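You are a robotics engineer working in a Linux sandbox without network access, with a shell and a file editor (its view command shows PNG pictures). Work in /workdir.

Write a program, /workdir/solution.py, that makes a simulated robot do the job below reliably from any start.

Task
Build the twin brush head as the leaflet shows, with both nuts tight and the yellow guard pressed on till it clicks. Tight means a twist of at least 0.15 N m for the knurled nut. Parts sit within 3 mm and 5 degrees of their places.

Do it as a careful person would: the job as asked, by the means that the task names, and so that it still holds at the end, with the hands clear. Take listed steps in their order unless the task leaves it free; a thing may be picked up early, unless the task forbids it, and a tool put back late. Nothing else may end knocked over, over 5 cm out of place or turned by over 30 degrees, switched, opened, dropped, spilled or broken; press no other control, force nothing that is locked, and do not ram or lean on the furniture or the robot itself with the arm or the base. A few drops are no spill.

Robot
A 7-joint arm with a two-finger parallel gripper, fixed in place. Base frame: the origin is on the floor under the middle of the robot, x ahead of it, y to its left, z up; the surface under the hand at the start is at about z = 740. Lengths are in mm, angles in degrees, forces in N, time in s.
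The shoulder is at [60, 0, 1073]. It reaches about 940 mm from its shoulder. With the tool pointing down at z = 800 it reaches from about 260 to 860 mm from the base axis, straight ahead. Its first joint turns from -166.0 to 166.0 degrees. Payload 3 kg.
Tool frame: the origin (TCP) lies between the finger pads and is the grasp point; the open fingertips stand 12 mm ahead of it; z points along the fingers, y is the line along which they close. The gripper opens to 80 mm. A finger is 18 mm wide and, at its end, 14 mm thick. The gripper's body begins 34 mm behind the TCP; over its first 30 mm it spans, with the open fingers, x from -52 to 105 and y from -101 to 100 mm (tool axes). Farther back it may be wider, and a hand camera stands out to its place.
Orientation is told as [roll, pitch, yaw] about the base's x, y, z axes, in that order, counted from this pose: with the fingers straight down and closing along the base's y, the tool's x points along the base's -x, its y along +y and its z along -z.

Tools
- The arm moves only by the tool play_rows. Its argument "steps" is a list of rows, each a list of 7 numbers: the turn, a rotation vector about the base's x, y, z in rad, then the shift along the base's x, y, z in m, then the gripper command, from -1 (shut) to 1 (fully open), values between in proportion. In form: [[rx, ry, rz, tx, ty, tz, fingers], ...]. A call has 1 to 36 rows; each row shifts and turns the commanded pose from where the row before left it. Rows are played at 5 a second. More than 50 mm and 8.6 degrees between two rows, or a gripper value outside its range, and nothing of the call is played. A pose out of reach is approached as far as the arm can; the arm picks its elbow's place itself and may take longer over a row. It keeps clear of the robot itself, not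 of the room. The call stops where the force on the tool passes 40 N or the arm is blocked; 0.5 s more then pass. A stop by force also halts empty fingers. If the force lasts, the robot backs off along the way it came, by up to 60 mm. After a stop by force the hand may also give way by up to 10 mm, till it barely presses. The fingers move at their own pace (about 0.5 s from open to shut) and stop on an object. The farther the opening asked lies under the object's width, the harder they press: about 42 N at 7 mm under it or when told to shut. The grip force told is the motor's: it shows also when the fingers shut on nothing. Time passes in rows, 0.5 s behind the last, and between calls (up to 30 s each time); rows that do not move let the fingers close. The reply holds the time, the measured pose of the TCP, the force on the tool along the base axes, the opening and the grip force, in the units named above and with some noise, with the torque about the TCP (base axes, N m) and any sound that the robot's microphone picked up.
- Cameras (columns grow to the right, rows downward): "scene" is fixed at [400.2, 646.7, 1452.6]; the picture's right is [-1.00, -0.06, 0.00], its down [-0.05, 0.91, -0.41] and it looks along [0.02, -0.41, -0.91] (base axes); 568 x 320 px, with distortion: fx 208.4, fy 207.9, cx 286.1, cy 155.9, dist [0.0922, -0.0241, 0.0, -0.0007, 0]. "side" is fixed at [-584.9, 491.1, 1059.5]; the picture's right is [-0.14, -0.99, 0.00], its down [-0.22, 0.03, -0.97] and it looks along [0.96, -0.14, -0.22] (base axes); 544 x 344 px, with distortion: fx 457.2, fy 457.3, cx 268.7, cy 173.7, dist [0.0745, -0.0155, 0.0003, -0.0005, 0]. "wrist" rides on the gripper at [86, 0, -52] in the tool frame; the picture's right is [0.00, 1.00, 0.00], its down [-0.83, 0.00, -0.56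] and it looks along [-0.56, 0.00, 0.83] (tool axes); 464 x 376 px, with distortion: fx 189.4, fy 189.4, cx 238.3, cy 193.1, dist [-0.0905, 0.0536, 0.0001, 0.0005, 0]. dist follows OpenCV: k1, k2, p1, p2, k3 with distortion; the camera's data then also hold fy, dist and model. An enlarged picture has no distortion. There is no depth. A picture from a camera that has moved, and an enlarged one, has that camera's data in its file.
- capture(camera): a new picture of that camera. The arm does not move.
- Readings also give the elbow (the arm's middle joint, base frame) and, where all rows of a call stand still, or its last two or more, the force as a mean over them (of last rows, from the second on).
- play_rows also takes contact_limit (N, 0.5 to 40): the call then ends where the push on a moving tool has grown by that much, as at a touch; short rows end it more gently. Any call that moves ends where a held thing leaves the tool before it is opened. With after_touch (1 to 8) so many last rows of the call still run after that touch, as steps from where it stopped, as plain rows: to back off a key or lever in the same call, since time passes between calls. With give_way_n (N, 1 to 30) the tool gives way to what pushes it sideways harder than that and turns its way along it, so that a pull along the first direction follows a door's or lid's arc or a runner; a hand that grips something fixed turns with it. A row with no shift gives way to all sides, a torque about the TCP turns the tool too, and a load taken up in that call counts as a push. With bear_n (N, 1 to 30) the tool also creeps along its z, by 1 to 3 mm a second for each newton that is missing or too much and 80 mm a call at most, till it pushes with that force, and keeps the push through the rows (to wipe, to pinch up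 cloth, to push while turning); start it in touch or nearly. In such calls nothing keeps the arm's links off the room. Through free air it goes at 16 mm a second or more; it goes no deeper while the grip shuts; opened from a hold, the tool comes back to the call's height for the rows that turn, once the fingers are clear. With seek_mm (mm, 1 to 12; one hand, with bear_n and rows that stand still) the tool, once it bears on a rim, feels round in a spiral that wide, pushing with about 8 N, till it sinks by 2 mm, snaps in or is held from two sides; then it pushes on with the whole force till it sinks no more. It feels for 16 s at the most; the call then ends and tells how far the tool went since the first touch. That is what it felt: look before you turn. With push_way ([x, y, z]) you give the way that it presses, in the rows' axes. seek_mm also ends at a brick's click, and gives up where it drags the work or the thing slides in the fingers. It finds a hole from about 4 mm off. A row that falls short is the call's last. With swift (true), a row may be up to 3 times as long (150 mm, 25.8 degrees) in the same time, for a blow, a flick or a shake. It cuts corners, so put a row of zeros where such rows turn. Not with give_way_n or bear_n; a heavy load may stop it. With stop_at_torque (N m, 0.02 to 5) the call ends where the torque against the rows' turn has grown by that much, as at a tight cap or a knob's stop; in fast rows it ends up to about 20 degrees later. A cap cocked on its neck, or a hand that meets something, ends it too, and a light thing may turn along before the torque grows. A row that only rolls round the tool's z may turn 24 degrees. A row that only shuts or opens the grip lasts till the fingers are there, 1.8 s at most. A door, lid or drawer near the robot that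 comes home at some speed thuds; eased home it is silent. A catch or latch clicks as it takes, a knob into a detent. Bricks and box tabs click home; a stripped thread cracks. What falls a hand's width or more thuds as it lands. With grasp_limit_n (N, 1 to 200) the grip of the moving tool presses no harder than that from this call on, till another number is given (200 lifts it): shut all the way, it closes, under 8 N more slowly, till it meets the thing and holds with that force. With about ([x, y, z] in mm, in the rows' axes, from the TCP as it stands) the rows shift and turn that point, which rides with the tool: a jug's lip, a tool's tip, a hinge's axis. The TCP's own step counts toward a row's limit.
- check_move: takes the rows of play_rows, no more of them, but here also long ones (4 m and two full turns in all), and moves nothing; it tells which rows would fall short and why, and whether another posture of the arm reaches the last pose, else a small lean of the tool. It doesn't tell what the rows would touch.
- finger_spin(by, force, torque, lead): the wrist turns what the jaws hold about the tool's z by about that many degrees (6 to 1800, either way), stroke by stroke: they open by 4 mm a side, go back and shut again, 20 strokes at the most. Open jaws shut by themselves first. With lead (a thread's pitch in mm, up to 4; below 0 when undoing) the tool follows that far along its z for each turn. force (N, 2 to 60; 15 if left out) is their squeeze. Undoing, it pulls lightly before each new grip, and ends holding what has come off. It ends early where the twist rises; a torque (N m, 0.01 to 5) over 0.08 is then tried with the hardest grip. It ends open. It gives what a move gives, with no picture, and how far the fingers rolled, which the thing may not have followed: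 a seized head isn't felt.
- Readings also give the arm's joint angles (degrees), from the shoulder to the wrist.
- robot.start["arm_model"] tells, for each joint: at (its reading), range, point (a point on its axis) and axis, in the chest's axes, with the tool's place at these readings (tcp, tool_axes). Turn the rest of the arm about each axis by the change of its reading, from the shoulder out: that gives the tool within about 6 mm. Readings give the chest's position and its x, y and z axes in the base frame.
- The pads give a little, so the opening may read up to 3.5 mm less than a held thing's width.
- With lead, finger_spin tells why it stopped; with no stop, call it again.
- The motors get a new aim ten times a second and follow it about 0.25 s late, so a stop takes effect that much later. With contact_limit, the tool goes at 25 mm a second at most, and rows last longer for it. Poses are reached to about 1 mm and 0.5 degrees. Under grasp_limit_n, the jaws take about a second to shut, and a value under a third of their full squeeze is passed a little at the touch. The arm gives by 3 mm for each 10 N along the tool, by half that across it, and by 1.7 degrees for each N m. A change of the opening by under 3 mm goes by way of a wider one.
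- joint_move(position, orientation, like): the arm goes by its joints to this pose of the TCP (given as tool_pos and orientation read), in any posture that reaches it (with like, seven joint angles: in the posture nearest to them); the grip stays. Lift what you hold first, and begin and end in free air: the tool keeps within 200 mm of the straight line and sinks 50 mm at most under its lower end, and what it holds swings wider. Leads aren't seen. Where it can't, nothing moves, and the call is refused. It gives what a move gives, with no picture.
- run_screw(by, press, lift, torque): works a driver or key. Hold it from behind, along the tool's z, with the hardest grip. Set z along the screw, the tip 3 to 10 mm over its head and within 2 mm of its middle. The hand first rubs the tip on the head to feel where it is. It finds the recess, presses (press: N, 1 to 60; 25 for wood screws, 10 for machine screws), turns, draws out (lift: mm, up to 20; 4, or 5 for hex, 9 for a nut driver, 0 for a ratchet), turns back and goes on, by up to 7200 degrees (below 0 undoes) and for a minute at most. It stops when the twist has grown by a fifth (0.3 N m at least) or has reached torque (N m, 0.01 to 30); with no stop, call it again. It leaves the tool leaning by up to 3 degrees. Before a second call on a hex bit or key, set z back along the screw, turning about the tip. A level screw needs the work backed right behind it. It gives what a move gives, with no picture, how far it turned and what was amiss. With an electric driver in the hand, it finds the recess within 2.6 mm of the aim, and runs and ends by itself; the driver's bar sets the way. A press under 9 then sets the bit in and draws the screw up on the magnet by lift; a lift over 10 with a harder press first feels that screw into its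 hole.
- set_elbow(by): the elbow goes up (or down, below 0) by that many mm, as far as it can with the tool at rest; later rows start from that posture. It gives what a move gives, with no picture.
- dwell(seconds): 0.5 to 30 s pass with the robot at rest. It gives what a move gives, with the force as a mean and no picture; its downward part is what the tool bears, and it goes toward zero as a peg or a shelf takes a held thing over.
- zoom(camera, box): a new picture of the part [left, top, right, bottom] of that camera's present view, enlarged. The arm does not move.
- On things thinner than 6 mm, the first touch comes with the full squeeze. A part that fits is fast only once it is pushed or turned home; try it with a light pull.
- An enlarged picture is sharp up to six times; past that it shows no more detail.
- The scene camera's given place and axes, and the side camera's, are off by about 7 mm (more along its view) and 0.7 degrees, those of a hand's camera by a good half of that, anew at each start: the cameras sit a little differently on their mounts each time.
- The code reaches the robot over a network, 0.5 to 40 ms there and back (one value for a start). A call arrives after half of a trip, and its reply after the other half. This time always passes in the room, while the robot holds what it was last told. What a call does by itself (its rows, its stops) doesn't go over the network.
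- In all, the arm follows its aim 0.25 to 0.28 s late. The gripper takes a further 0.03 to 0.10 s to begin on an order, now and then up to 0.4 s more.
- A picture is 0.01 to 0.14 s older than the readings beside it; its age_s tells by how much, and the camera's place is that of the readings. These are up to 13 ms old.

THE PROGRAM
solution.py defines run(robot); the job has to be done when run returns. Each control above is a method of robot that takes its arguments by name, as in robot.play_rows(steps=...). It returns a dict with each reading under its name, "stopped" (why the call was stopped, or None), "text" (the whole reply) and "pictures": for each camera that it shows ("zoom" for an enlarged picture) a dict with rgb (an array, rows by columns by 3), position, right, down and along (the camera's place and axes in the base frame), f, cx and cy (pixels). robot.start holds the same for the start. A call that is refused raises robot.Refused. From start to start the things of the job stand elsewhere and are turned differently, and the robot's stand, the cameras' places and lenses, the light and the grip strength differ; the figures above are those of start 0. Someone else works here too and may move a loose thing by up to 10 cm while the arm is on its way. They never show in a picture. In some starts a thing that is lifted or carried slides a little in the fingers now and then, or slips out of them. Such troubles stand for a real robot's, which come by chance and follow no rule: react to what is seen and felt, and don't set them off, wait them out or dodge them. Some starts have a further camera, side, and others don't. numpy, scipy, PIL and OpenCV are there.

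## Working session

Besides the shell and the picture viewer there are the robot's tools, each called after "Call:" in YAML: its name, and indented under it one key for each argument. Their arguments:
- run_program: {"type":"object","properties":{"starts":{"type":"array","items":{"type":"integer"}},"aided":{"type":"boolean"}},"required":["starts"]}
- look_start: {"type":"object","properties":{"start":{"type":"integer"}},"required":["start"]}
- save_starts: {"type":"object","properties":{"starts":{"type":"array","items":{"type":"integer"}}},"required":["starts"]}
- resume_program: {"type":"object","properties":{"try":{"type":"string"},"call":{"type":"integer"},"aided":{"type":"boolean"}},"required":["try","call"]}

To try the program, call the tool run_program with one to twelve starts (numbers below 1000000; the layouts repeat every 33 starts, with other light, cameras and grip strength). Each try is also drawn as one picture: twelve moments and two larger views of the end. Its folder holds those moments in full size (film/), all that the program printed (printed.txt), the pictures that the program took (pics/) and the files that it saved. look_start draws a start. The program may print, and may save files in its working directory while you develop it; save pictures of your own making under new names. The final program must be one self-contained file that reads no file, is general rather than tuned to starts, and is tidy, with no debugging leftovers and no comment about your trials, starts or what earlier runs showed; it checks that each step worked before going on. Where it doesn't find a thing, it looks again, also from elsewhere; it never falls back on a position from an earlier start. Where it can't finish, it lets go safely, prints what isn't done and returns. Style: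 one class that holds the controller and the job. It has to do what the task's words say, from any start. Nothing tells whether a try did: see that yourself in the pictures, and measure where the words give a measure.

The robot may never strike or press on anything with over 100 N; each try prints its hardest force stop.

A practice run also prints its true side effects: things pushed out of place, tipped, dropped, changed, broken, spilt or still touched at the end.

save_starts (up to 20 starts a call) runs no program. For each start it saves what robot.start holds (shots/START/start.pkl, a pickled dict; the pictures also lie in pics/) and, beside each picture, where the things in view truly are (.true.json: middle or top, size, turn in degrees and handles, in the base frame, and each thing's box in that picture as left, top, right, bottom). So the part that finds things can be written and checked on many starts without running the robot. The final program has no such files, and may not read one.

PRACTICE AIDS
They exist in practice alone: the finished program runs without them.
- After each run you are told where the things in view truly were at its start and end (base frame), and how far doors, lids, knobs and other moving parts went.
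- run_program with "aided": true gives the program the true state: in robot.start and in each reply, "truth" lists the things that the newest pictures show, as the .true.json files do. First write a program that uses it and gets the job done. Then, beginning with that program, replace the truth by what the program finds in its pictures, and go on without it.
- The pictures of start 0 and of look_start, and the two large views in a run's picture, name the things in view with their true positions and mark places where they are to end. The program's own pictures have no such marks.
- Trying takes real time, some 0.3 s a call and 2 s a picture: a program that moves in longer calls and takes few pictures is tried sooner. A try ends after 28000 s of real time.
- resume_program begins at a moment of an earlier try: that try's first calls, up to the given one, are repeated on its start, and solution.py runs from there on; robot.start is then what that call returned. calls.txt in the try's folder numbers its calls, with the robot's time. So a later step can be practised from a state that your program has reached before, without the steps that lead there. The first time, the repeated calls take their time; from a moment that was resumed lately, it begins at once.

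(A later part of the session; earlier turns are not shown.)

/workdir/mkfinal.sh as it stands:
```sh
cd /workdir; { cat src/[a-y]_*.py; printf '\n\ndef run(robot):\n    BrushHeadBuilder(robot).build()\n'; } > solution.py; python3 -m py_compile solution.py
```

Call:
run_program:
  starts: [882273,843224,744886,789430,561869,794030,465084,179303,438338,667101,99442,745726]

```text
start 882273: the program ran to its end; ended at 1190 s after 527 calls; force stops 0; side effects: none; picture: runs/052_start882273/film.png
truly, at the start (base frame, mm): steel wire wheel middle [250.0, 596.0, 747.0], turned 71.0 degrees; spacer collar middle [635.0, 69.0, 747.0], turned -104.0 degrees; steel wire wheel middle [366.0, 521.0, 747.0], turned -128.0 degrees; spacer collar middle [319.0, 358.0, 747.0], turned -24.0 degrees; brass wire wheel middle [154.0, 552.0, 747.0], turned 140.0 degrees; spacer collar middle [749.0, 323.0, 747.0], turned 164.0 degrees; brass wire wheel middle [385.0, 756.0, 747.0], turned 122.0 degrees; spacer collar middle [549.0, 230.0, 747.0], turned 141.0 degrees; red nylon wheel middle [242.0, 436.0, 747.0], turned -94.0 degrees; spacer collar middle [427.0, 217.0, 747.0], turned 28.0 degrees; red nylon wheel middle [592.0, 492.0, 747.0], turned 154.0 degrees; spacer collar middle [725.0, 416.0, 747.0], turned -146.0 degrees; guide roller middle [471.0, 284.0, 760.0], turned -140.0 degrees; guide roller middle [713.0, 163.0, 760.0], turned 7.0 degrees; knurled nut middle [726.0, 264.0, 750.0], turned 133.0 degrees; knurled nut middle [691.0, 212.0, 750.0], turned -24.0 degrees
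truly, at the end (base frame, mm): steel wire wheel middle [505.0, 421.0, 804.0], turned 135.0 degrees; spacer collar middle [471.0, 455.0, 860.0], turned -45.0 degrees; steel wire wheel middle [470.0, 456.0, 790.0], turned 15.0 degrees; spacer collar middle [505.0, 420.0, 790.0], turned 15.0 degrees; brass wire wheel middle [505.0, 421.0, 832.0], turned 135.0 degrees; spacer collar middle [505.0, 421.0, 846.0], turned 75.0 degrees; brass wire wheel middle [471.0, 455.0, 818.0], turned -165.0 degrees; spacer collar middle [471.0, 456.0, 804.0], turned -106.0 degrees; red nylon wheel middle [505.0, 421.0, 860.0], turned -45.0 degrees; spacer collar middle [505.0, 421.0, 818.0], turned 75.0 degrees; red nylon wheel middle [471.0, 455.0, 846.0], turned 75.0 degrees; guide roller middle [439.0, 413.0, 800.0], turned -174.0 degrees; guide roller middle [463.0, 390.0, 800.0], turned 18.0 degrees; knurled nut middle [505.0, 421.0, 878.0], turned -64.0 degrees; knurled nut middle [471.0, 456.0, 878.0], turned -8.0 degrees; yellow guard middle [512.0, 463.0, 828.0], turned -45.0 degrees
done 17 real 1300 rescue:bra@62 setdown:bra@100 ex:bra@134 rescue:col@394 setdown:col@416 ex:col@450 rescue:nut@556 setdown:nut@587 ex:nut@622 heard:snap@1184

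start 843224: the program ran to its end; ended at 1487 s after 864 calls; force stops 0; side effects: bh spacer3 on the floor; picture: runs/052_start843224/film.png
truly, at the start (base frame, mm): steel wire wheel middle [272.0, 821.0, 747.0], turned 91.0 degrees; spacer collar middle [184.0, 498.0, 747.0], turned 89.0 degrees; steel wire wheel middle [350.0, 346.0, 747.0], turned -61.0 degrees; spacer collar middle [588.0, 347.0, 747.0], turned 14.0 degrees; brass wire wheel middle [94.0, 700.0, 747.0], turned -138.0 degrees; spacer collar middle [626.0, 453.0, 747.0], turned -81.0 degrees; brass wire wheel middle [180.0, 621.0, 747.0], turned -132.0 degrees; spacer collar middle [538.0, 206.0, 747.0], turned -124.0 degrees; red nylon wheel middle [129.0, 814.0, 747.0], turned 136.0 degrees; spacer collar middle [500.0, 453.0, 747.0], turned -141.0 degrees; red nylon wheel middle [378.0, 716.0, 747.0], turned -100.0 degrees; spacer collar middle [318.0, 441.0, 747.0], turned 40.0 degrees; guide roller middle [467.0, 390.0, 760.0], turned 141.0 degrees; guide roller middle [551.0, 441.0, 760.0], turned -92.0 degrees; knurled nut middle [412.0, 214.0, 750.0], turned 39.0 degrees; knurled nut middle [507.0, 308.0, 750.0], turned -154.0 degrees
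truly, at the end (base frame, mm): steel wire wheel middle [364.0, 562.0, 804.0], turned -166.0 degrees; spacer collar middle [329.0, 597.0, 804.0], turned 135.0 degrees; steel wire wheel middle [329.0, 597.0, 790.0], turned 15.0 degrees; spacer collar middle [364.0, 563.0, 846.0], turned 75.0 degrees; brass wire wheel middle [364.0, 563.0, 832.0], turned -105.0 degrees; spacer collar middle [329.0, 597.0, 832.0], turned -105.0 degrees; brass wire wheel middle [329.0, 597.0, 818.0], turned -105.0 degrees; spacer collar middle [82.0, 213.0, 12.0], turned 47.0 degrees; red nylon wheel middle [198.0, 728.0, 747.0], turned 80.0 degrees; spacer collar middle [364.0, 562.0, 818.0], turned -44.0 degrees; red nylon wheel middle [329.0, 597.0, 846.0], turned -165.0 degrees; spacer collar middle [364.0, 563.0, 790.0], turned 75.0 degrees; guide roller middle [467.0, 390.0, 760.0], turned 141.0 degrees; guide roller middle [551.0, 441.0, 760.0], turned -92.0 degrees; knurled nut middle [412.0, 214.0, 750.0], turned 39.0 degrees; knurled nut middle [507.0, 308.0, 750.0], turned -154.0 degrees
Stopped: the collar of layer 6 on the left could not be fitted. Not done: the collar of layer 6 on the left, the red wheel of layer 6 on the right, the left nut, the right nut, the left roller, the right roller, the guard.
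done 10 real 1335 ex:-@104 ex:red@118 rescue:red@118 setdown:red@138 ex:red@171 rescue:ste@171 setdown:ste@191 ex:ste@227 nograsp:col@273 survey@311 ex:col@341 nograsp:ste@438 survey@470 ex:ste@502 slid:ste@544 setdown:ste@545 ex:ste@578 nograsp:ste@616 survey@652 ex:ste@684 STOP: the held thing left the tool;@926 heard:thud@926 heard:thud, thud@928 unseated@928 unseated@947 unseated@950 survey@984 ex:-@1010 survey@1066 ex:-@1094 survey@1155 ex:-@1180 survey@1238 ex:-@1265 ex:-@1286 survey@1344 ex:-@1376 survey@1438 ex:-@1464

start 744886: the program ran to its end; ended at 1185 s after 554 calls; force stops 0; side effects: none; picture: runs/052_start744886/film.png
truly, at the start (base frame, mm): steel wire wheel middle [637.0, 109.0, 747.0], turned 156.0 degrees; spacer collar middle [326.0, -516.0, 747.0], turned 110.0 degrees; steel wire wheel middle [524.0, 101.0, 747.0], turned -68.0 degrees; spacer collar middle [402.0, -273.0, 747.0], turned 149.0 degrees; brass wire wheel middle [354.0, 66.0, 747.0], turned 6.0 degrees; spacer collar middle [457.0, -73.0, 747.0], turned -88.0 degrees; brass wire wheel middle [452.0, 201.0, 747.0], turned -76.0 degrees; spacer collar middle [314.0, -13.0, 747.0], turned -5.0 degrees; red nylon wheel middle [467.0, 5.0, 747.0], turned -180.0 degrees; spacer collar middle [648.0, -438.0, 747.0], turned -159.0 degrees; red nylon wheel middle [610.0, -23.0, 747.0], turned -26.0 degrees; spacer collar middle [620.0, -174.0, 747.0], turned -147.0 degrees; guide roller middle [601.0, -251.0, 760.0], turned 62.0 degrees; guide roller middle [585.0, -561.0, 760.0], turned 117.0 degrees; knurled nut middle [326.0, -453.0, 750.0], turned 150.0 degrees; knurled nut middle [480.0, -505.0, 750.0], turned 161.0 degrees
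truly, at the end (base frame, mm): steel wire wheel middle [505.0, -210.0, 804.0], turned -150.0 degrees; spacer collar middle [504.0, -210.0, 846.0], turned -91.0 degrees; steel wire wheel middle [505.0, -161.0, 790.0], turned -30.0 degrees; spacer collar middle [505.0, -210.0, 818.0], turned -90.0 degrees; brass wire wheel middle [505.0, -161.0, 818.0], turned 30.0 degrees; brass wire wheel middle [505.0, -210.0, 832.0], turned -31.0 degrees; spacer collar middle [505.0, -161.0, 860.0], turned 30.0 degrees; red nylon wheel middle [505.0, -210.0, 860.0], turned -149.0 degrees; spacer collar middle [505.0, -161.0, 832.0], turned -91.0 degrees; red nylon wheel middle [505.0, -161.0, 846.0], turned 30.0 degrees; spacer collar middle [505.0, -210.0, 790.0], turned 150.0 degrees; guide roller middle [453.0, -168.0, 800.0], turned -87.0 degrees; guide roller middle [453.0, -202.0, 800.0], turned 41.0 degrees; knurled nut middle [505.0, -210.0, 878.0], turned -115.0 degrees; knurled nut middle [505.0, -161.0, 878.0], turned -99.0 degrees; yellow guard middle [539.0, -185.0, 828.0], turned -90.0 degrees
done 17 real 1188 rescue:col@66 setdown:col@103 ex:col@138 nograsp:rol@976 survey@1017 ex:rol@1042 rescue:rol@1042 setdown:rol@1064 ex:rol@1104 heard:snap@1179

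start 789430: the program ran to its end; ended at 1553 s after 731 calls; force stops 0; side effects: none; picture: runs/052_start789430/film.png
truly, at the start (base frame, mm): steel wire wheel middle [327.0, 591.0, 747.0], turned -19.0 degrees; spacer collar middle [490.0, 77.0, 747.0], turned -127.0 degrees; steel wire wheel middle [354.0, 472.0, 747.0], turned 179.0 degrees; spacer collar middle [535.0, 145.0, 747.0], turned 138.0 degrees; brass wire wheel middle [443.0, 584.0, 747.0], turned -74.0 degrees; spacer collar middle [405.0, -2.0, 747.0], turned -134.0 degrees; brass wire wheel middle [634.0, 627.0, 747.0], turned -151.0 degrees; spacer collar middle [311.0, -21.0, 747.0], turned 115.0 degrees; red nylon wheel middle [630.0, 527.0, 747.0], turned 174.0 degrees; spacer collar middle [401.0, 364.0, 747.0], turned -49.0 degrees; red nylon wheel middle [623.0, 437.0, 747.0], turned 86.0 degrees; spacer collar middle [601.0, -2.0, 747.0], turned 129.0 degrees; guide roller middle [306.0, 202.0, 760.0], turned 53.0 degrees; guide roller middle [376.0, 76.0, 760.0], turned 58.0 degrees; knurled nut middle [424.0, 201.0, 750.0], turned -96.0 degrees; knurled nut middle [741.0, -78.0, 750.0], turned 106.0 degrees
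truly, at the end (base frame, mm): steel wire wheel middle [505.0, 290.0, 804.0], turned -30.0 degrees; spacer collar middle [505.0, 339.0, 832.0], turned -90.0 degrees; steel wire wheel middle [505.0, 339.0, 790.0], turned 150.0 degrees; spacer collar middle [505.0, 339.0, 804.0], turned 150.0 degrees; brass wire wheel middle [505.0, 290.0, 832.0], turned 148.0 degrees; brass wire wheel middle [505.0, 339.0, 818.0], turned 30.0 degrees; spacer collar middle [505.0, 290.0, 818.0], turned 149.0 degrees; red nylon wheel middle [505.0, 290.0, 860.0], turned -150.0 degrees; spacer collar middle [505.0, 290.0, 790.0], turned 30.0 degrees; red nylon wheel middle [505.0, 339.0, 846.0], turned 90.0 degrees; spacer collar middle [505.0, 339.0, 860.0], turned -150.0 degrees; guide roller middle [453.0, 332.0, 800.0], turned -29.0 degrees; guide roller middle [453.0, 298.0, 800.0], turned 0.0 degrees; knurled nut middle [505.0, 339.0, 878.0], turned -70.0 degrees; knurled nut middle [505.0, 290.0, 878.0], turned 98.0 degrees; yellow guard middle [540.0, 315.0, 828.0], turned -90.0 degrees
done 17 real 1656 rescue:col@64 setdown:col@100 ex:col@136 rescue:bra@136 STOP: the held thing left the tool;@156 survey@202 ex:bra@228 noplan@228 rake:bra846@228 rescue:gua@228 setdown:gua@272 ex:gua@306 ex:bra@330 noplan@330 rake:bra846@330 rescue:gua@330 setdown:gua@368 ex:gua@402 ex:bra@427 rescue:bra@427 setdown:bra@448 ex:bra@483 slid:ste@504 setdown:ste@504 ex:ste@533 STOP: the held thing left the tool;@786 heard:thud@786 unseated@787 unseated@806 unseated@809 survey@846 ex:bra@878 heard:snap@1547

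start 561869: the program ran to its end; ended at 1869 s after 892 calls; force stops 0; side effects: none; picture: runs/052_start561869/film.png
truly, at the start (base frame, mm): steel wire wheel middle [766.0, 404.0, 747.0], turned -20.0 degrees; spacer collar middle [664.0, 340.0, 747.0], turned -108.0 degrees; steel wire wheel middle [509.0, 296.0, 747.0], turned -105.0 degrees; spacer collar middle [443.0, -170.0, 747.0], turned 12.0 degrees; brass wire wheel middle [615.0, 423.0, 747.0], turned -164.0 degrees; spacer collar middle [616.0, -128.0, 747.0], turned -156.0 degrees; brass wire wheel middle [787.0, 254.0, 747.0], turned 58.0 degrees; spacer collar middle [634.0, -186.0, 747.0], turned -65.0 degrees; red nylon wheel middle [616.0, 506.0, 747.0], turned -96.0 degrees; spacer collar middle [609.0, 283.0, 747.0], turned -29.0 degrees; red nylon wheel middle [488.0, 398.0, 747.0], turned -138.0 degrees; spacer collar middle [657.0, 29.0, 747.0], turned 116.0 degrees; guide roller middle [819.0, 126.0, 760.0], turned -5.0 degrees; guide roller middle [459.0, -58.0, 760.0], turned 37.0 degrees; knurled nut middle [553.0, -127.0, 750.0], turned -11.0 degrees; knurled nut middle [538.0, 65.0, 750.0], turned 156.0 degrees
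truly, at the end (base frame, mm): steel wire wheel middle [655.0, 141.0, 804.0], turned -150.0 degrees; spacer collar middle [655.0, 140.0, 818.0], turned 30.0 degrees; steel wire wheel middle [655.0, 190.0, 790.0], turned -90.0 degrees; spacer collar middle [655.0, 189.0, 860.0], turned 90.0 degrees; brass wire wheel middle [655.0, 141.0, 832.0], turned -150.0 degrees; spacer collar middle [655.0, 190.0, 832.0], turned -30.0 degrees; brass wire wheel middle [655.0, 190.0, 818.0], turned 90.0 degrees; spacer collar middle [655.0, 141.0, 846.0], turned -30.0 degrees; red nylon wheel middle [655.0, 140.0, 860.0], turned -91.0 degrees; spacer collar middle [655.0, 141.0, 790.0], turned 149.0 degrees; red nylon wheel middle [655.0, 189.0, 846.0], turned -150.0 degrees; spacer collar middle [655.0, 190.0, 804.0], turned 90.0 degrees; guide roller middle [603.0, 183.0, 800.0], turned -44.0 degrees; guide roller middle [603.0, 148.0, 800.0], turned 3.0 degrees; knurled nut middle [655.0, 141.0, 878.0], turned 65.0 degrees; knurled nut middle [655.0, 190.0, 878.0], turned -167.0 degrees
done 17 real 1915 rescue:ste@62 setdown:ste@99 STOP: the held thing left the tool;@112 heard:thud@112 survey@154 ex:ste@184 nograsp:col@270 survey@305 ex:col@336 nograsp:col@375 survey@413 ex:col@448 rescue:col@448 setdown:col@472 ex:col@505 STOP: the held thing left the tool;@582 nograsp:ste@583 survey@620 ex:ste@656 slid:ste@698 setdown:ste@699 ex:ste@727 heard:thud@852 nograsp:col@853 survey@889 ex:col@916 nograsp:gua@1611 survey@1649 ex:gua@1678 rescue:gua@1678 setdown:gua@1708 ex:gua@1740 rescue:gua@1740 setdown:gua@1769 ex:gua@1807 heard:snap@1860

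start 794030: the program ran to its end; ended at 1378 s after 624 calls; force stops 0; side effects: none; picture: runs/052_start794030/film.png
truly, at the start (base frame, mm): steel wire wheel middle [232.0, 582.0, 747.0], turned 7.0 degrees; spacer collar middle [534.0, 366.0, 747.0], turned -116.0 degrees; steel wire wheel middle [396.0, 709.0, 747.0], turned 128.0 degrees; spacer collar middle [312.0, 370.0, 747.0], turned -118.0 degrees; brass wire wheel middle [144.0, 686.0, 747.0], turned -59.0 degrees; spacer collar middle [700.0, 403.0, 747.0], turned -1.0 degrees; brass wire wheel middle [213.0, 830.0, 747.0], turned -94.0 degrees; spacer collar middle [291.0, 676.0, 747.0], turned 128.0 degrees; red nylon wheel middle [67.0, 626.0, 747.0], turned -35.0 degrees; spacer collar middle [596.0, 411.0, 747.0], turned 95.0 degrees; red nylon wheel middle [337.0, 766.0, 747.0], turned -33.0 degrees; spacer collar middle [628.0, 311.0, 747.0], turned 178.0 degrees; guide roller middle [506.0, 220.0, 760.0], turned -74.0 degrees; guide roller middle [621.0, 151.0, 760.0], turned -173.0 degrees; knurled nut middle [551.0, 565.0, 750.0], turned 147.0 degrees; knurled nut middle [692.0, 324.0, 750.0], turned 156.0 degrees
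truly, at the end (base frame, mm): steel wire wheel middle [400.0, 527.0, 790.0], turned -45.0 degrees; spacer collar middle [400.0, 526.0, 804.0], turned -45.0 degrees; steel wire wheel middle [435.0, 492.0, 804.0], turned -165.0 degrees; spacer collar middle [434.0, 491.0, 790.0], turned -46.0 degrees; brass wire wheel middle [435.0, 491.0, 832.0], turned -45.0 degrees; spacer collar middle [400.0, 526.0, 860.0], turned 75.0 degrees; brass wire wheel middle [400.0, 526.0, 818.0], turned -105.0 degrees; spacer collar middle [400.0, 526.0, 832.0], turned 135.0 degrees; red nylon wheel middle [435.0, 491.0, 860.0], turned -44.0 degrees; spacer collar middle [435.0, 491.0, 818.0], turned 135.0 degrees; red nylon wheel middle [400.0, 526.0, 846.0], turned -165.0 degrees; spacer collar middle [434.0, 491.0, 846.0], turned 15.0 degrees; guide roller middle [369.0, 485.0, 800.0], turned -104.0 degrees; guide roller middle [393.0, 460.0, 800.0], turned -127.0 degrees; knurled nut middle [400.0, 526.0, 878.0], turned -163.0 degrees; knurled nut middle [435.0, 492.0, 878.0], turned -141.0 degrees
done 17 real 1465 ex:-@100 ex:red@115 rescue:red@115 STOP: the held thing left the tool;@136 survey@175 ex:red@202 rescue:red@202 setdown:red@222 ex:red@258 ex:bra@274 rescue:bra@274 setdown:bra@295 ex:bra@332 rescue:gua@332 setdown:gua@350 ex:gua@384 slid:col@477 nograsp:col@669 survey@706 ex:col@737 heard:snap@1374

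start 465084: the program ran to its end; ended at 1191 s after 547 calls; force stops 0; side effects: none; picture: runs/052_start465084/film.png
truly, at the start (base frame, mm): steel wire wheel middle [561.0, 481.0, 747.0], turned -144.0 degrees; spacer collar middle [287.0, 299.0, 747.0], turned -44.0 degrees; steel wire wheel middle [265.0, 539.0, 747.0], turned 144.0 degrees; spacer collar middle [349.0, 279.0, 747.0], turned 105.0 degrees; brass wire wheel middle [214.0, 674.0, 747.0], turned 133.0 degrees; spacer collar middle [456.0, 308.0, 747.0], turned 61.0 degrees; brass wire wheel middle [254.0, 759.0, 747.0], turned 131.0 degrees; spacer collar middle [566.0, 153.0, 747.0], turned 143.0 degrees; red nylon wheel middle [155.0, 552.0, 747.0], turned 139.0 degrees; spacer collar middle [492.0, 175.0, 747.0], turned 148.0 degrees; red nylon wheel middle [368.0, 642.0, 747.0], turned -4.0 degrees; spacer collar middle [528.0, 205.0, 747.0], turned -79.0 degrees; guide roller middle [577.0, 53.0, 760.0], turned 90.0 degrees; guide roller middle [748.0, 219.0, 760.0], turned 61.0 degrees; knurled nut middle [715.0, 376.0, 750.0], turned -57.0 degrees; knurled nut middle [635.0, 87.0, 750.0], turned 81.0 degrees
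truly, at the end (base frame, mm): steel wire wheel middle [434.0, 421.0, 804.0], turned -45.0 degrees; spacer collar middle [434.0, 421.0, 818.0], turned 15.0 degrees; steel wire wheel middle [400.0, 455.0, 790.0], turned -165.0 degrees; spacer collar middle [400.0, 456.0, 804.0], turned 136.0 degrees; brass wire wheel middle [400.0, 455.0, 818.0], turned 135.0 degrees; spacer collar middle [434.0, 421.0, 790.0], turned 75.0 degrees; brass wire wheel middle [434.0, 421.0, 832.0], turned 135.0 degrees; spacer collar middle [400.0, 456.0, 860.0], turned -106.0 degrees; red nylon wheel middle [434.0, 421.0, 860.0], turned 135.0 degrees; spacer collar middle [435.0, 421.0, 846.0], turned -165.0 degrees; red nylon wheel middle [400.0, 455.0, 846.0], turned 15.0 degrees; spacer collar middle [400.0, 456.0, 832.0], turned 15.0 degrees; guide roller middle [392.0, 389.0, 800.0], turned 85.0 degrees; guide roller middle [369.0, 414.0, 800.0], turned -171.0 degrees; knurled nut middle [400.0, 456.0, 878.0], turned 2.0 degrees; knurled nut middle [434.0, 421.0, 878.0], turned -133.0 degrees
done 17 real 1173 nograsp:ste@91 survey@128 ex:ste@156 noplan@183 rescue:gua@183 setdown:gua@201 ex:gua@233 rescue:ste@233 setdown:ste@268 ex:ste@304 slid:rol@1127 heard:snap@1183

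start 179303: the program ran to its end; ended at 935 s after 460 calls; force stops 0; side effects: none; picture: runs/052_start179303/film.png
truly, at the start (base frame, mm): steel wire wheel middle [195.0, 791.0, 747.0], turned 79.0 degrees; spacer collar middle [276.0, 325.0, 747.0], turned -119.0 degrees; steel wire wheel middle [255.0, 416.0, 747.0], turned 158.0 degrees; spacer collar middle [481.0, 99.0, 747.0], turned 170.0 degrees; brass wire wheel middle [21.0, 734.0, 747.0], turned -32.0 degrees; spacer collar middle [300.0, 258.0, 747.0], turned -19.0 degrees; brass wire wheel middle [41.0, 628.0, 747.0], turned 175.0 degrees; spacer collar middle [455.0, 184.0, 747.0], turned 64.0 degrees; red nylon wheel middle [157.0, 592.0, 747.0], turned 134.0 degrees; spacer collar middle [154.0, 466.0, 747.0], turned 142.0 degrees; red nylon wheel middle [351.0, 677.0, 747.0], turned 48.0 degrees; spacer collar middle [668.0, 375.0, 747.0], turned 149.0 degrees; guide roller middle [553.0, 333.0, 760.0], turned -69.0 degrees; guide roller middle [184.0, 375.0, 760.0], turned -160.0 degrees; knurled nut middle [591.0, 439.0, 750.0], turned 155.0 degrees; knurled nut middle [372.0, 317.0, 750.0], turned -89.0 degrees
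truly, at the end (base frame, mm): steel wire wheel middle [328.0, 527.0, 804.0], turned 135.0 degrees; spacer collar middle [294.0, 561.0, 804.0], turned -105.0 degrees; steel wire wheel middle [294.0, 561.0, 790.0], turned -105.0 degrees; spacer collar middle [294.0, 561.0, 860.0], turned -105.0 degrees; brass wire wheel middle [329.0, 527.0, 832.0], turned -45.0 degrees; spacer collar middle [329.0, 527.0, 818.0], turned 15.0 degrees; brass wire wheel middle [294.0, 562.0, 818.0], turned -165.0 degrees; spacer collar middle [294.0, 562.0, 832.0], turned 135.0 degrees; red nylon wheel middle [329.0, 527.0, 860.0], turned -105.0 degrees; spacer collar middle [328.0, 527.0, 790.0], turned -166.0 degrees; red nylon wheel middle [294.0, 561.0, 846.0], turned -105.0 degrees; spacer collar middle [329.0, 527.0, 846.0], turned -105.0 degrees; guide roller middle [287.0, 496.0, 800.0], turned -55.0 degrees; guide roller middle [263.0, 519.0, 800.0], turned 133.0 degrees; knurled nut middle [329.0, 527.0, 878.0], turned -155.0 degrees; knurled nut middle [294.0, 562.0, 878.0], turned -30.0 degrees
done 17 real 1011 heard:snap@929

start 438338: the program ran to its end; ended at 971 s after 445 calls; force stops 0; side effects: none; picture: runs/052_start438338/film.png
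truly, at the start (base frame, mm): steel wire wheel middle [674.0, 229.0, 747.0], turned 62.0 degrees; spacer collar middle [492.0, -61.0, 747.0], turned -26.0 degrees; steel wire wheel middle [515.0, 248.0, 747.0], turned 151.0 degrees; spacer collar middle [513.0, -269.0, 747.0], turned -34.0 degrees; brass wire wheel middle [698.0, 323.0, 747.0], turned -114.0 degrees; spacer collar middle [410.0, 0.0, 747.0], turned -85.0 degrees; brass wire wheel middle [752.0, 95.0, 747.0], turned -176.0 degrees; spacer collar middle [701.0, 7.0, 747.0], turned 48.0 degrees; red nylon wheel middle [407.0, 272.0, 747.0], turned -78.0 degrees; spacer collar middle [590.0, -248.0, 747.0], turned 178.0 degrees; red nylon wheel middle [555.0, 160.0, 747.0], turned 83.0 degrees; spacer collar middle [677.0, -134.0, 747.0], turned 79.0 degrees; guide roller middle [763.0, -109.0, 760.0], turned 14.0 degrees; guide roller middle [555.0, -359.0, 760.0], turned -147.0 degrees; knurled nut middle [655.0, -291.0, 750.0], turned 137.0 degrees; knurled nut middle [465.0, -348.0, 750.0], turned -86.0 degrees
truly, at the end (base frame, mm): steel wire wheel middle [605.0, 40.0, 790.0], turned 90.0 degrees; spacer collar middle [605.0, 39.0, 804.0], turned 150.0 degrees; steel wire wheel middle [605.0, -10.0, 804.0], turned 150.0 degrees; spacer collar middle [605.0, 39.0, 860.0], turned -30.0 degrees; brass wire wheel middle [605.0, -10.0, 832.0], turned -90.0 degrees; spacer collar middle [605.0, 39.0, 832.0], turned -30.0 degrees; brass wire wheel middle [605.0, 40.0, 818.0], turned -30.0 degrees; red nylon wheel middle [605.0, -10.0, 860.0], turned -90.0 degrees; spacer collar middle [605.0, -9.0, 846.0], turned -150.0 degrees; red nylon wheel middle [605.0, 40.0, 846.0], turned -150.0 degrees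; spacer collar middle [605.0, -10.0, 818.0], turned 90.0 degrees; guide roller middle [553.0, 32.0, 800.0], turned -23.0 degrees; guide roller middle [553.0, -2.0, 800.0], turned -146.0 degrees; knurled nut middle [605.0, 39.0, 878.0], turned -148.0 degrees; knurled nut middle [605.0, -10.0, 878.0], turned -1.0 degrees; yellow guard middle [640.0, 15.0, 828.0], turned -90.0 degrees
done 17 real 1024 heard:snap@964

start 667101: the program ran to its end; ended at 1237 s after 590 calls; force stops 0; side effects: none; picture: runs/052_start667101/film.png
truly, at the start (base frame, mm): steel wire wheel middle [370.0, -171.0, 747.0], turned -45.0 degrees; spacer collar middle [460.0, -497.0, 747.0], turned -92.0 degrees; steel wire wheel middle [772.0, -234.0, 747.0], turned -53.0 degrees; spacer collar middle [341.0, -551.0, 747.0], turned 125.0 degrees; brass wire wheel middle [596.0, -239.0, 747.0], turned -52.0 degrees; spacer collar middle [206.0, -286.0, 747.0], turned -171.0 degrees; brass wire wheel middle [487.0, -23.0, 747.0], turned -121.0 degrees; spacer collar middle [168.0, -449.0, 747.0], turned -157.0 degrees; red nylon wheel middle [664.0, -130.0, 747.0], turned -31.0 degrees; spacer collar middle [524.0, -396.0, 747.0], turned 44.0 degrees; red nylon wheel middle [297.0, -400.0, 747.0], turned -80.0 degrees; spacer collar middle [117.0, -484.0, 747.0], turned -178.0 degrees; guide roller middle [251.0, -494.0, 760.0], turned -24.0 degrees; guide roller middle [218.0, -521.0, 760.0], turned 130.0 degrees; knurled nut middle [322.0, -296.0, 750.0], turned 125.0 degrees; knurled nut middle [217.0, -350.0, 750.0], turned 52.0 degrees
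truly, at the end (base frame, mm): steel wire wheel middle [455.0, -329.0, 790.0], turned -15.0 degrees; spacer collar middle [455.0, -329.0, 804.0], turned -134.0 degrees; steel wire wheel middle [421.0, -364.0, 804.0], turned -15.0 degrees; spacer collar middle [421.0, -364.0, 818.0], turned 47.0 degrees; brass wire wheel middle [456.0, -329.0, 818.0], turned -15.0 degrees; spacer collar middle [455.0, -329.0, 832.0], turned -72.0 degrees; brass wire wheel middle [420.0, -364.0, 832.0], turned -135.0 degrees; spacer collar middle [420.0, -364.0, 846.0], turned -75.0 degrees; red nylon wheel middle [420.0, -364.0, 860.0], turned -15.0 degrees; spacer collar middle [421.0, -364.0, 790.0], turned -76.0 degrees; red nylon wheel middle [455.0, -330.0, 846.0], turned -15.0 degrees; spacer collar middle [455.0, -330.0, 860.0], turned -75.0 degrees; guide roller middle [413.0, -297.0, 800.0], turned -126.0 degrees; guide roller middle [390.0, -322.0, 800.0], turned 114.0 degrees; knurled nut middle [455.0, -329.0, 878.0], turned -171.0 degrees; knurled nut middle [421.0, -364.0, 878.0], turned 120.0 degrees
done 17 real 1356 rescue:gua@70 setdown:gua@101 ex:gua@130 heard:thud@294 nograsp:col@295 survey@333 ex:col@364 nograsp:col@514 survey@552 ex:col@583 heard:snap@1231

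start 99442: the program ran to its end; ended at 1159 s after 560 calls; force stops 0; side effects: none; picture: runs/052_start99442/film.png
truly, at the start (base frame, mm): steel wire wheel middle [298.0, 528.0, 747.0], turned -124.0 degrees; spacer collar middle [578.0, 355.0, 747.0], turned 69.0 degrees; steel wire wheel middle [192.0, 595.0, 747.0], turned 107.0 degrees; spacer collar middle [407.0, 406.0, 747.0], turned 168.0 degrees; brass wire wheel middle [244.0, 691.0, 747.0], turned 36.0 degrees; spacer collar middle [625.0, 496.0, 747.0], turned -103.0 degrees; brass wire wheel middle [117.0, 784.0, 747.0], turned -65.0 degrees; spacer collar middle [341.0, 689.0, 747.0], turned -60.0 degrees; red nylon wheel middle [97.0, 669.0, 747.0], turned 69.0 degrees; spacer collar middle [216.0, 477.0, 747.0], turned -113.0 degrees; red nylon wheel middle [546.0, 620.0, 747.0], turned -62.0 degrees; spacer collar middle [428.0, 263.0, 747.0], turned 31.0 degrees; guide roller middle [524.0, 203.0, 760.0], turned 77.0 degrees; guide roller middle [499.0, 285.0, 760.0], turned 102.0 degrees; knurled nut middle [547.0, 307.0, 750.0], turned 114.0 degrees; knurled nut middle [597.0, 260.0, 750.0], turned 151.0 degrees
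truly, at the end (base frame, mm): steel wire wheel middle [400.0, 597.0, 790.0], turned -45.0 degrees; spacer collar middle [400.0, 597.0, 832.0], turned 135.0 degrees; steel wire wheel middle [435.0, 562.0, 804.0], turned 135.0 degrees; spacer collar middle [400.0, 597.0, 804.0], turned -105.0 degrees; brass wire wheel middle [400.0, 597.0, 818.0], turned 75.0 degrees; spacer collar middle [400.0, 597.0, 860.0], turned 135.0 degrees; brass wire wheel middle [435.0, 562.0, 832.0], turned -45.0 degrees; spacer collar middle [435.0, 563.0, 790.0], turned 134.0 degrees; red nylon wheel middle [435.0, 562.0, 860.0], turned 75.0 degrees; spacer collar middle [435.0, 562.0, 818.0], turned -105.0 degrees; red nylon wheel middle [400.0, 597.0, 846.0], turned -165.0 degrees; spacer collar middle [435.0, 562.0, 846.0], turned 135.0 degrees; guide roller middle [392.0, 531.0, 800.0], turned 54.0 degrees; guide roller middle [368.0, 555.0, 800.0], turned 69.0 degrees; knurled nut middle [400.0, 597.0, 878.0], turned -164.0 degrees; knurled nut middle [435.0, 562.0, 878.0], turned -121.0 degrees
done 17 real 1199 nograsp:ste@94 survey@127 ex:ste@157 rescue:col@329 setdown:col@352 ex:col@387 heard:snap@1152

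start 745726: the program ran to its end; ended at 1171 s after 554 calls; force stops 0; side effects: none; picture: runs/052_start745726/film.png
truly, at the start (base frame, mm): steel wire wheel middle [398.0, 584.0, 747.0], turned -58.0 degrees; spacer collar middle [253.0, 242.0, 747.0], turned -37.0 degrees; steel wire wheel middle [89.0, 496.0, 747.0], turned 164.0 degrees; spacer collar middle [772.0, 304.0, 747.0], turned -15.0 degrees; brass wire wheel middle [66.0, 617.0, 747.0], turned 68.0 degrees; spacer collar middle [577.0, 310.0, 747.0], turned 112.0 degrees; brass wire wheel middle [261.0, 709.0, 747.0], turned 44.0 degrees; spacer collar middle [548.0, 222.0, 747.0], turned 64.0 degrees; red nylon wheel middle [201.0, 371.0, 747.0], turned 162.0 degrees; spacer collar middle [444.0, 235.0, 747.0], turned -33.0 degrees; red nylon wheel middle [206.0, 538.0, 747.0], turned -123.0 degrees; spacer collar middle [607.0, 255.0, 747.0], turned 32.0 degrees; guide roller middle [459.0, 108.0, 760.0], turned 158.0 degrees; guide roller middle [657.0, 216.0, 760.0], turned -179.0 degrees; knurled nut middle [545.0, 442.0, 750.0], turned -61.0 degrees; knurled nut middle [322.0, 244.0, 750.0], turned 14.0 degrees
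truly, at the end (base frame, mm): steel wire wheel middle [329.0, 456.0, 790.0], turned -45.0 degrees; spacer collar middle [364.0, 421.0, 790.0], turned -46.0 degrees; steel wire wheel middle [364.0, 421.0, 804.0], turned -165.0 degrees; spacer collar middle [330.0, 455.0, 860.0], turned 74.0 degrees; brass wire wheel middle [364.0, 421.0, 832.0], turned 75.0 degrees; spacer collar middle [364.0, 421.0, 818.0], turned 75.0 degrees; brass wire wheel middle [329.0, 456.0, 818.0], turned 75.0 degrees; spacer collar middle [329.0, 456.0, 832.0], turned 135.0 degrees; red nylon wheel middle [329.0, 456.0, 846.0], turned -108.0 degrees; spacer collar middle [329.0, 456.0, 804.0], turned -46.0 degrees; red nylon wheel middle [364.0, 421.0, 860.0], turned 16.0 degrees; spacer collar middle [364.0, 421.0, 846.0], turned 135.0 degrees; guide roller middle [298.0, 414.0, 800.0], turned 140.0 degrees; guide roller middle [322.0, 389.0, 800.0], turned 164.0 degrees; knurled nut middle [364.0, 421.0, 878.0], turned 66.0 degrees; knurled nut middle [329.0, 456.0, 878.0], turned 91.0 degrees
done 17 real 1247 STOP: the held thing left the tool;@201 nograsp:bra@203 survey@243 ex:bra@276 nograsp:col@450 survey@492 ex:col@518 heard:snap@1165
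```

```bash
cd /workdir && bash mkfinal.sh && cmp solution.py tmp/final_048.py; grep -n -B12 -A14 "heard:thud$" runs/052_start843224/dev.txt | cut -c1-230; echo ------; sed -n 1,62p runs/052_start789430/dev.txt | cut -c1-230
```

```text
155-  fit#174 collar bench q1.00/0.79 d [0.7, -0.3, -0.1] rot [-0.0, 0.1, -24.3] gap 39.9
156-  fit#175 collar hand q0.88/0.98 d [1.3, 0.8, -0.4] rot [0.4, -0.2, -23.9] gap 22.8
157-  release t 900.8 kit [24.1, 0.8, 117.7] o [0.0, -0.3, 159.0] F [-1.5, -1.8, 1.1] gap 22.8 24.9 
158-   foot 100.61 elbow J3 -5.7
159-  fit#176 collar seat q0.88/0.71 d [-0.3, 0.3, -0.0] rot [0.0, 0.0, 1.1] gap 32.0
160-  fit#177 collar seat q0.88/0.71 d [-0.3, 0.3, -0.0] rot [0.0, 0.0, 1.3] gap 32.0
161-== the collar of layer 6 on the left
162-  squared -40.9 -2.4
163-grasp collar [537.4, 206.2, 0.0] r 520 turn 0 along 0.0 t 912.3
164-  fit#179 collar bench q0.92/0.60 d [-0.1, -0.4, -0.2] rot [-0.0, 0.1, -26.3] gap 39.6
165-   stop t 926.0 kit [-3.4, 2.3, 176.3] o [0.2, 0.0, 155.9] F [-2.0, 1.0, -0.2] gap 0.1 19.4 STOP r 18: the held thing left the tool; the commanded pose is no
166-## STOP: the held thing left the tool;
167:## heard:thud
168-  release t 926.0 kit [-3.4, 2.3, 176.3] o [0.2, 0.0, 155.9] F [-2.0, 1.0, -0.2] gap 0.1 19.4 STOP r 18: the held thing left the tool; the commanded pose is no
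169-   foot 159.24 elbow J3 27.6
170-## heard:thud, thud
171-  fit#180 collar seat q0.19/0.52 d [1.2, 1.5, 0.0] rot [-0.0, 0.0, 4.7] gap 32.0
172-## unseated
173-  pins [-1.0, -1.0, 0.0] [ 0.1  -0.13  0.08] 1.0
174-  fit#185 collar seat q0.10/0.35 d [-0.3, -2.3, 0.0] rot [-0.0, -0.0, -20.0] gap 79.9
175-## unseated
176-  fit#186 collar seat q0.21/0.48 d [1.4, 1.5, -0.0] rot [0.0, -0.0, 3.9] gap 79.9
177-## unseated
178-## survey
179-survey#187 gu0.99 ro0.97 ro0.97 nu0.99 re0.73 nu0.98 missing ['collar'] spots ['[0.0, 0.0]'] 1
180-examine#202 [0.0, 0.0] r 646 ['col0.53'] cpu 2.0 -> None
181-## ex:-
------
cal [505.5, 314.5, 270.1] 740.61 [2.3, 1.9, 9.0, -0.0, 0.1, 0.2] 0.75
survey#8 gu1.00 br0.92 co0.99 co0.98 ro0.99 nu0.99 co0.96 co0.99 st0.98 st0.98 co0.97 ro0.98 re0.78 re0.65 co0.95 nu0.90 br0.50 missing [] spots ['[0.0, 0.0]'] 1
  plan_rescue collar ('[335.8, -191.3, 16.7]', 'dir', [-0.0, -0.31, -0.95], 'line', [-1.0, 0.0, 0.0], 24.0)
## rescue:col
  lifted t 100.3 kit [336.6, -135.8, 185.8] o [-0.1, 17.8, -0.2] F [0.4, -0.8, -1.1] gap 23.1 35.2 
## setdown:col
  plan_set_down ('[-219.9, 25.4]', 'r', 712, 'z', '16.69', 'turn', 0, 'pitch', 18) gap 23.1
   stop t 117.9 kit [-221.1, 26.1, 16.5] o [-0.2, 17.9, 48.9] F [0.7, 0.0, 0.2] gap 22.7 34.9 STOP r 7: F changed by as much as was asked; th
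  release t 117.9 kit [-221.1, 26.1, 16.5] o [-0.2, 17.9, 48.9] F [0.7, 0.0, 0.2] gap 22.7 34.9 STOP r 7: F changed by as much as was asked; th
   foot -0.21 elbow J3 -2.7
examine#23 [-219.9, 25.4] r 712 ['col1.22'] cpu 2.6 -> ('collar', '[-217.4, 24.7, 7.3]', 'up', [-0.01, -0.02, 1.0])
## ex:col
  plan_rescue brass wheel ('[-310.6, 126.9, 16.4]', 'dir', [-0.16, 0.37, -0.91], 'line', [0.91, 0.41, 0.0], 57.0)
## rescue:bra
   stop t 156.3 kit [-308.0, 120.3, 36.1] o [-0.1, 24.1, -156.4] F [-0.6, -0.5, -0.1] gap 0.2 27.4 STOP r 9: the held thing left the tool; the commanded pose is now
## STOP: the held thing left the tool;
  RESCUE FAILED t 160.1 kit [-280.7, 55.9, 184.5] o [-0.1, 24.2, -156.1] F [0.1, 0.9, 0.3] gap 66.6 0.1 
  squared -44.4 -12.5
## survey
survey#27 gu1.00 co0.96 br0.94 co0.99 co0.97 co0.96 co0.99 ro0.99 st0.98 nu0.99 st0.99 co0.97 ro0.99 re0.76 re0.62 nu0.91 missing ['brass wheel'] spots ['[-311.6, 127.7]', '[0.0, 0.0]'] 2
examine#42 [-311.6, 127.7] r 849 ['bra1.06'] cpu 1.1 -> ('brass wheel', '[-309.0, 126.2, 7.3]', 'up', [-0.04, -0.03, 1.0])
## ex:bra
  plan_rescue brass wheel None
## noplan
  plan_rake brass wheel r 845.8 ([], 'grip r', 554, 'turn', 258, 'hook r', 809, 'turn', 151, 'pitch', 9) cpu 1.0
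## rake:bra846
## rescue:gua
  lifted t 249.8 kit [246.2, 100.6, 186.0] o [0.1, 8.8, -93.3] F [0.2, 0.4, -1.5] gap 2.7 35.1 
   stop t 269.5 kit [-317.4, 51.8, 88.0] o [0.0, 9.1, -157.5] F [0.2, 0.1, 0.8] gap 2.7 34.5 STOP r 4: F changed by as much as was asked; th
  put_back t 270.6 kit [-324.9, 57.7, 87.8] o [0.0, 8.9, -157.4] F [-0.6, 0.2, 0.9] gap 2.7 35.4 
## setdown:gua
  plan_set_down ('[292.4, 200.6]', 'r', 647, 'z', '87.79', 'turn', 60, 'pitch', 9) gap 2.7
  release t 287.2 kit [259.7, 220.2, 87.9] o [-0.1, 9.1, 62.0] F [-1.1, -0.1, -0.7] gap 2.8 34.7 
   foot 0.12 elbow J3 9.0
examine#45 [292.4, 200.6] r 647 ['gua0.93', 'bra0.54'] cpu 10.6 -> ('guard', '[295.3, 202.7, 48.3]', 'up', [0.01, 0.01, 1.0])
## ex:gua
examine#49 [-313.2, 128.3] r 850 ['bra1.06'] cpu 1.5 -> ('brass wheel', '[-309.1, 126.5, 7.5]', 'up', [-0.05, -0.03, 1.0])
## ex:bra
  plan_rescue brass wheel None
## noplan
  plan_rake brass wheel r 846.1 ([], 'grip r', 668, 'turn', 57, 'hook r', 809, 'turn', 151, 'pitch', 9) cpu 1.2
## rake:bra846
## rescue:gua
  lifted t 349.1 kit [248.6, 227.6, 183.6] o [0.3, 8.9, 62.1] F [-1.0, -0.4, -2.1] gap 3.1 34.8 
  put_back t 366.9 kit [-310.2, 43.7, 89.7] o [0.2, 8.7, -157.5] F [0.4, -0.3, -2.4] gap 3.1 34.8 
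## setdown:gua
  plan_set_down ('[292.4, 200.6]', 'r', 647, 'z', '87.62', 'turn', 60, 'pitch', 9) gap 3.1
   stop t 383.8 kit [259.9, 219.2, 87.7] o [-0.1, 9.4, 62.5] F [-0.2, -0.7, 0.2] gap 2.6 35.3 STOP r 9: F changed by as much as was asked; th
  release t 383.8 kit [259.9, 219.2, 87.7] o [-0.1, 9.4, 62.5] F [-0.2, -0.7, 0.2] gap 2.6 35.3 STOP r 9: F changed by as much as was asked; th
   foot 0.30 elbow J3 2.8
examine#52 [292.4, 200.6] r 647 ['gua0.92', 'bra0.54'] cpu 10.4 -> ('guard', '[294.5, 202.2, 48.0]', 'up', [0.0, 0.02, 1.0])
## ex:gua
examine#56 [-298.4, 114.4] r 830 ['bra1.07'] cpu 1.3 -> ('brass wheel', '[-300.1, 113.1, 7.0]', 'up', [-0.0, 0.03, 1.0])
## ex:bra
  plan_rescue brass wheel ('[-299.2, 112.0, 16.8]', 'dir', [-0.13, 0.16, -0.98], 'line', [0.81, 0.59, -0.01], 57.0)
## rescue:bra
  lifted t 448.0 kit [-276.8, 85.2, 184.6] o [-0.6, 12.2, -144.3] F [0.9, -0.7, -1.0] gap 56.9 34.5 
## setdown:bra
  plan_set_down ('[-60.2, -198.9]', 'r', 448, 'z', '16.76', 'turn', 0, 'pitch', 13) gap 56.9
   stop t 465.9 kit [-60.2, -197.4, 19.2] o [-0.2, 13.2, 56.5] F [-0.7, -0.3, 0.4] gap 56.4 33.1 STOP r 8: F changed by as much as was asked; th
  release t 465.9 kit [-60.2, -197.4, 19.2] o [-0.2, 13.2, 56.5] F [-0.7, -0.3, 0.4] gap 56.4 33.1 STOP r 8: F changed by as much as was asked; th
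   foot 2.49 elbow J3 16.3
```

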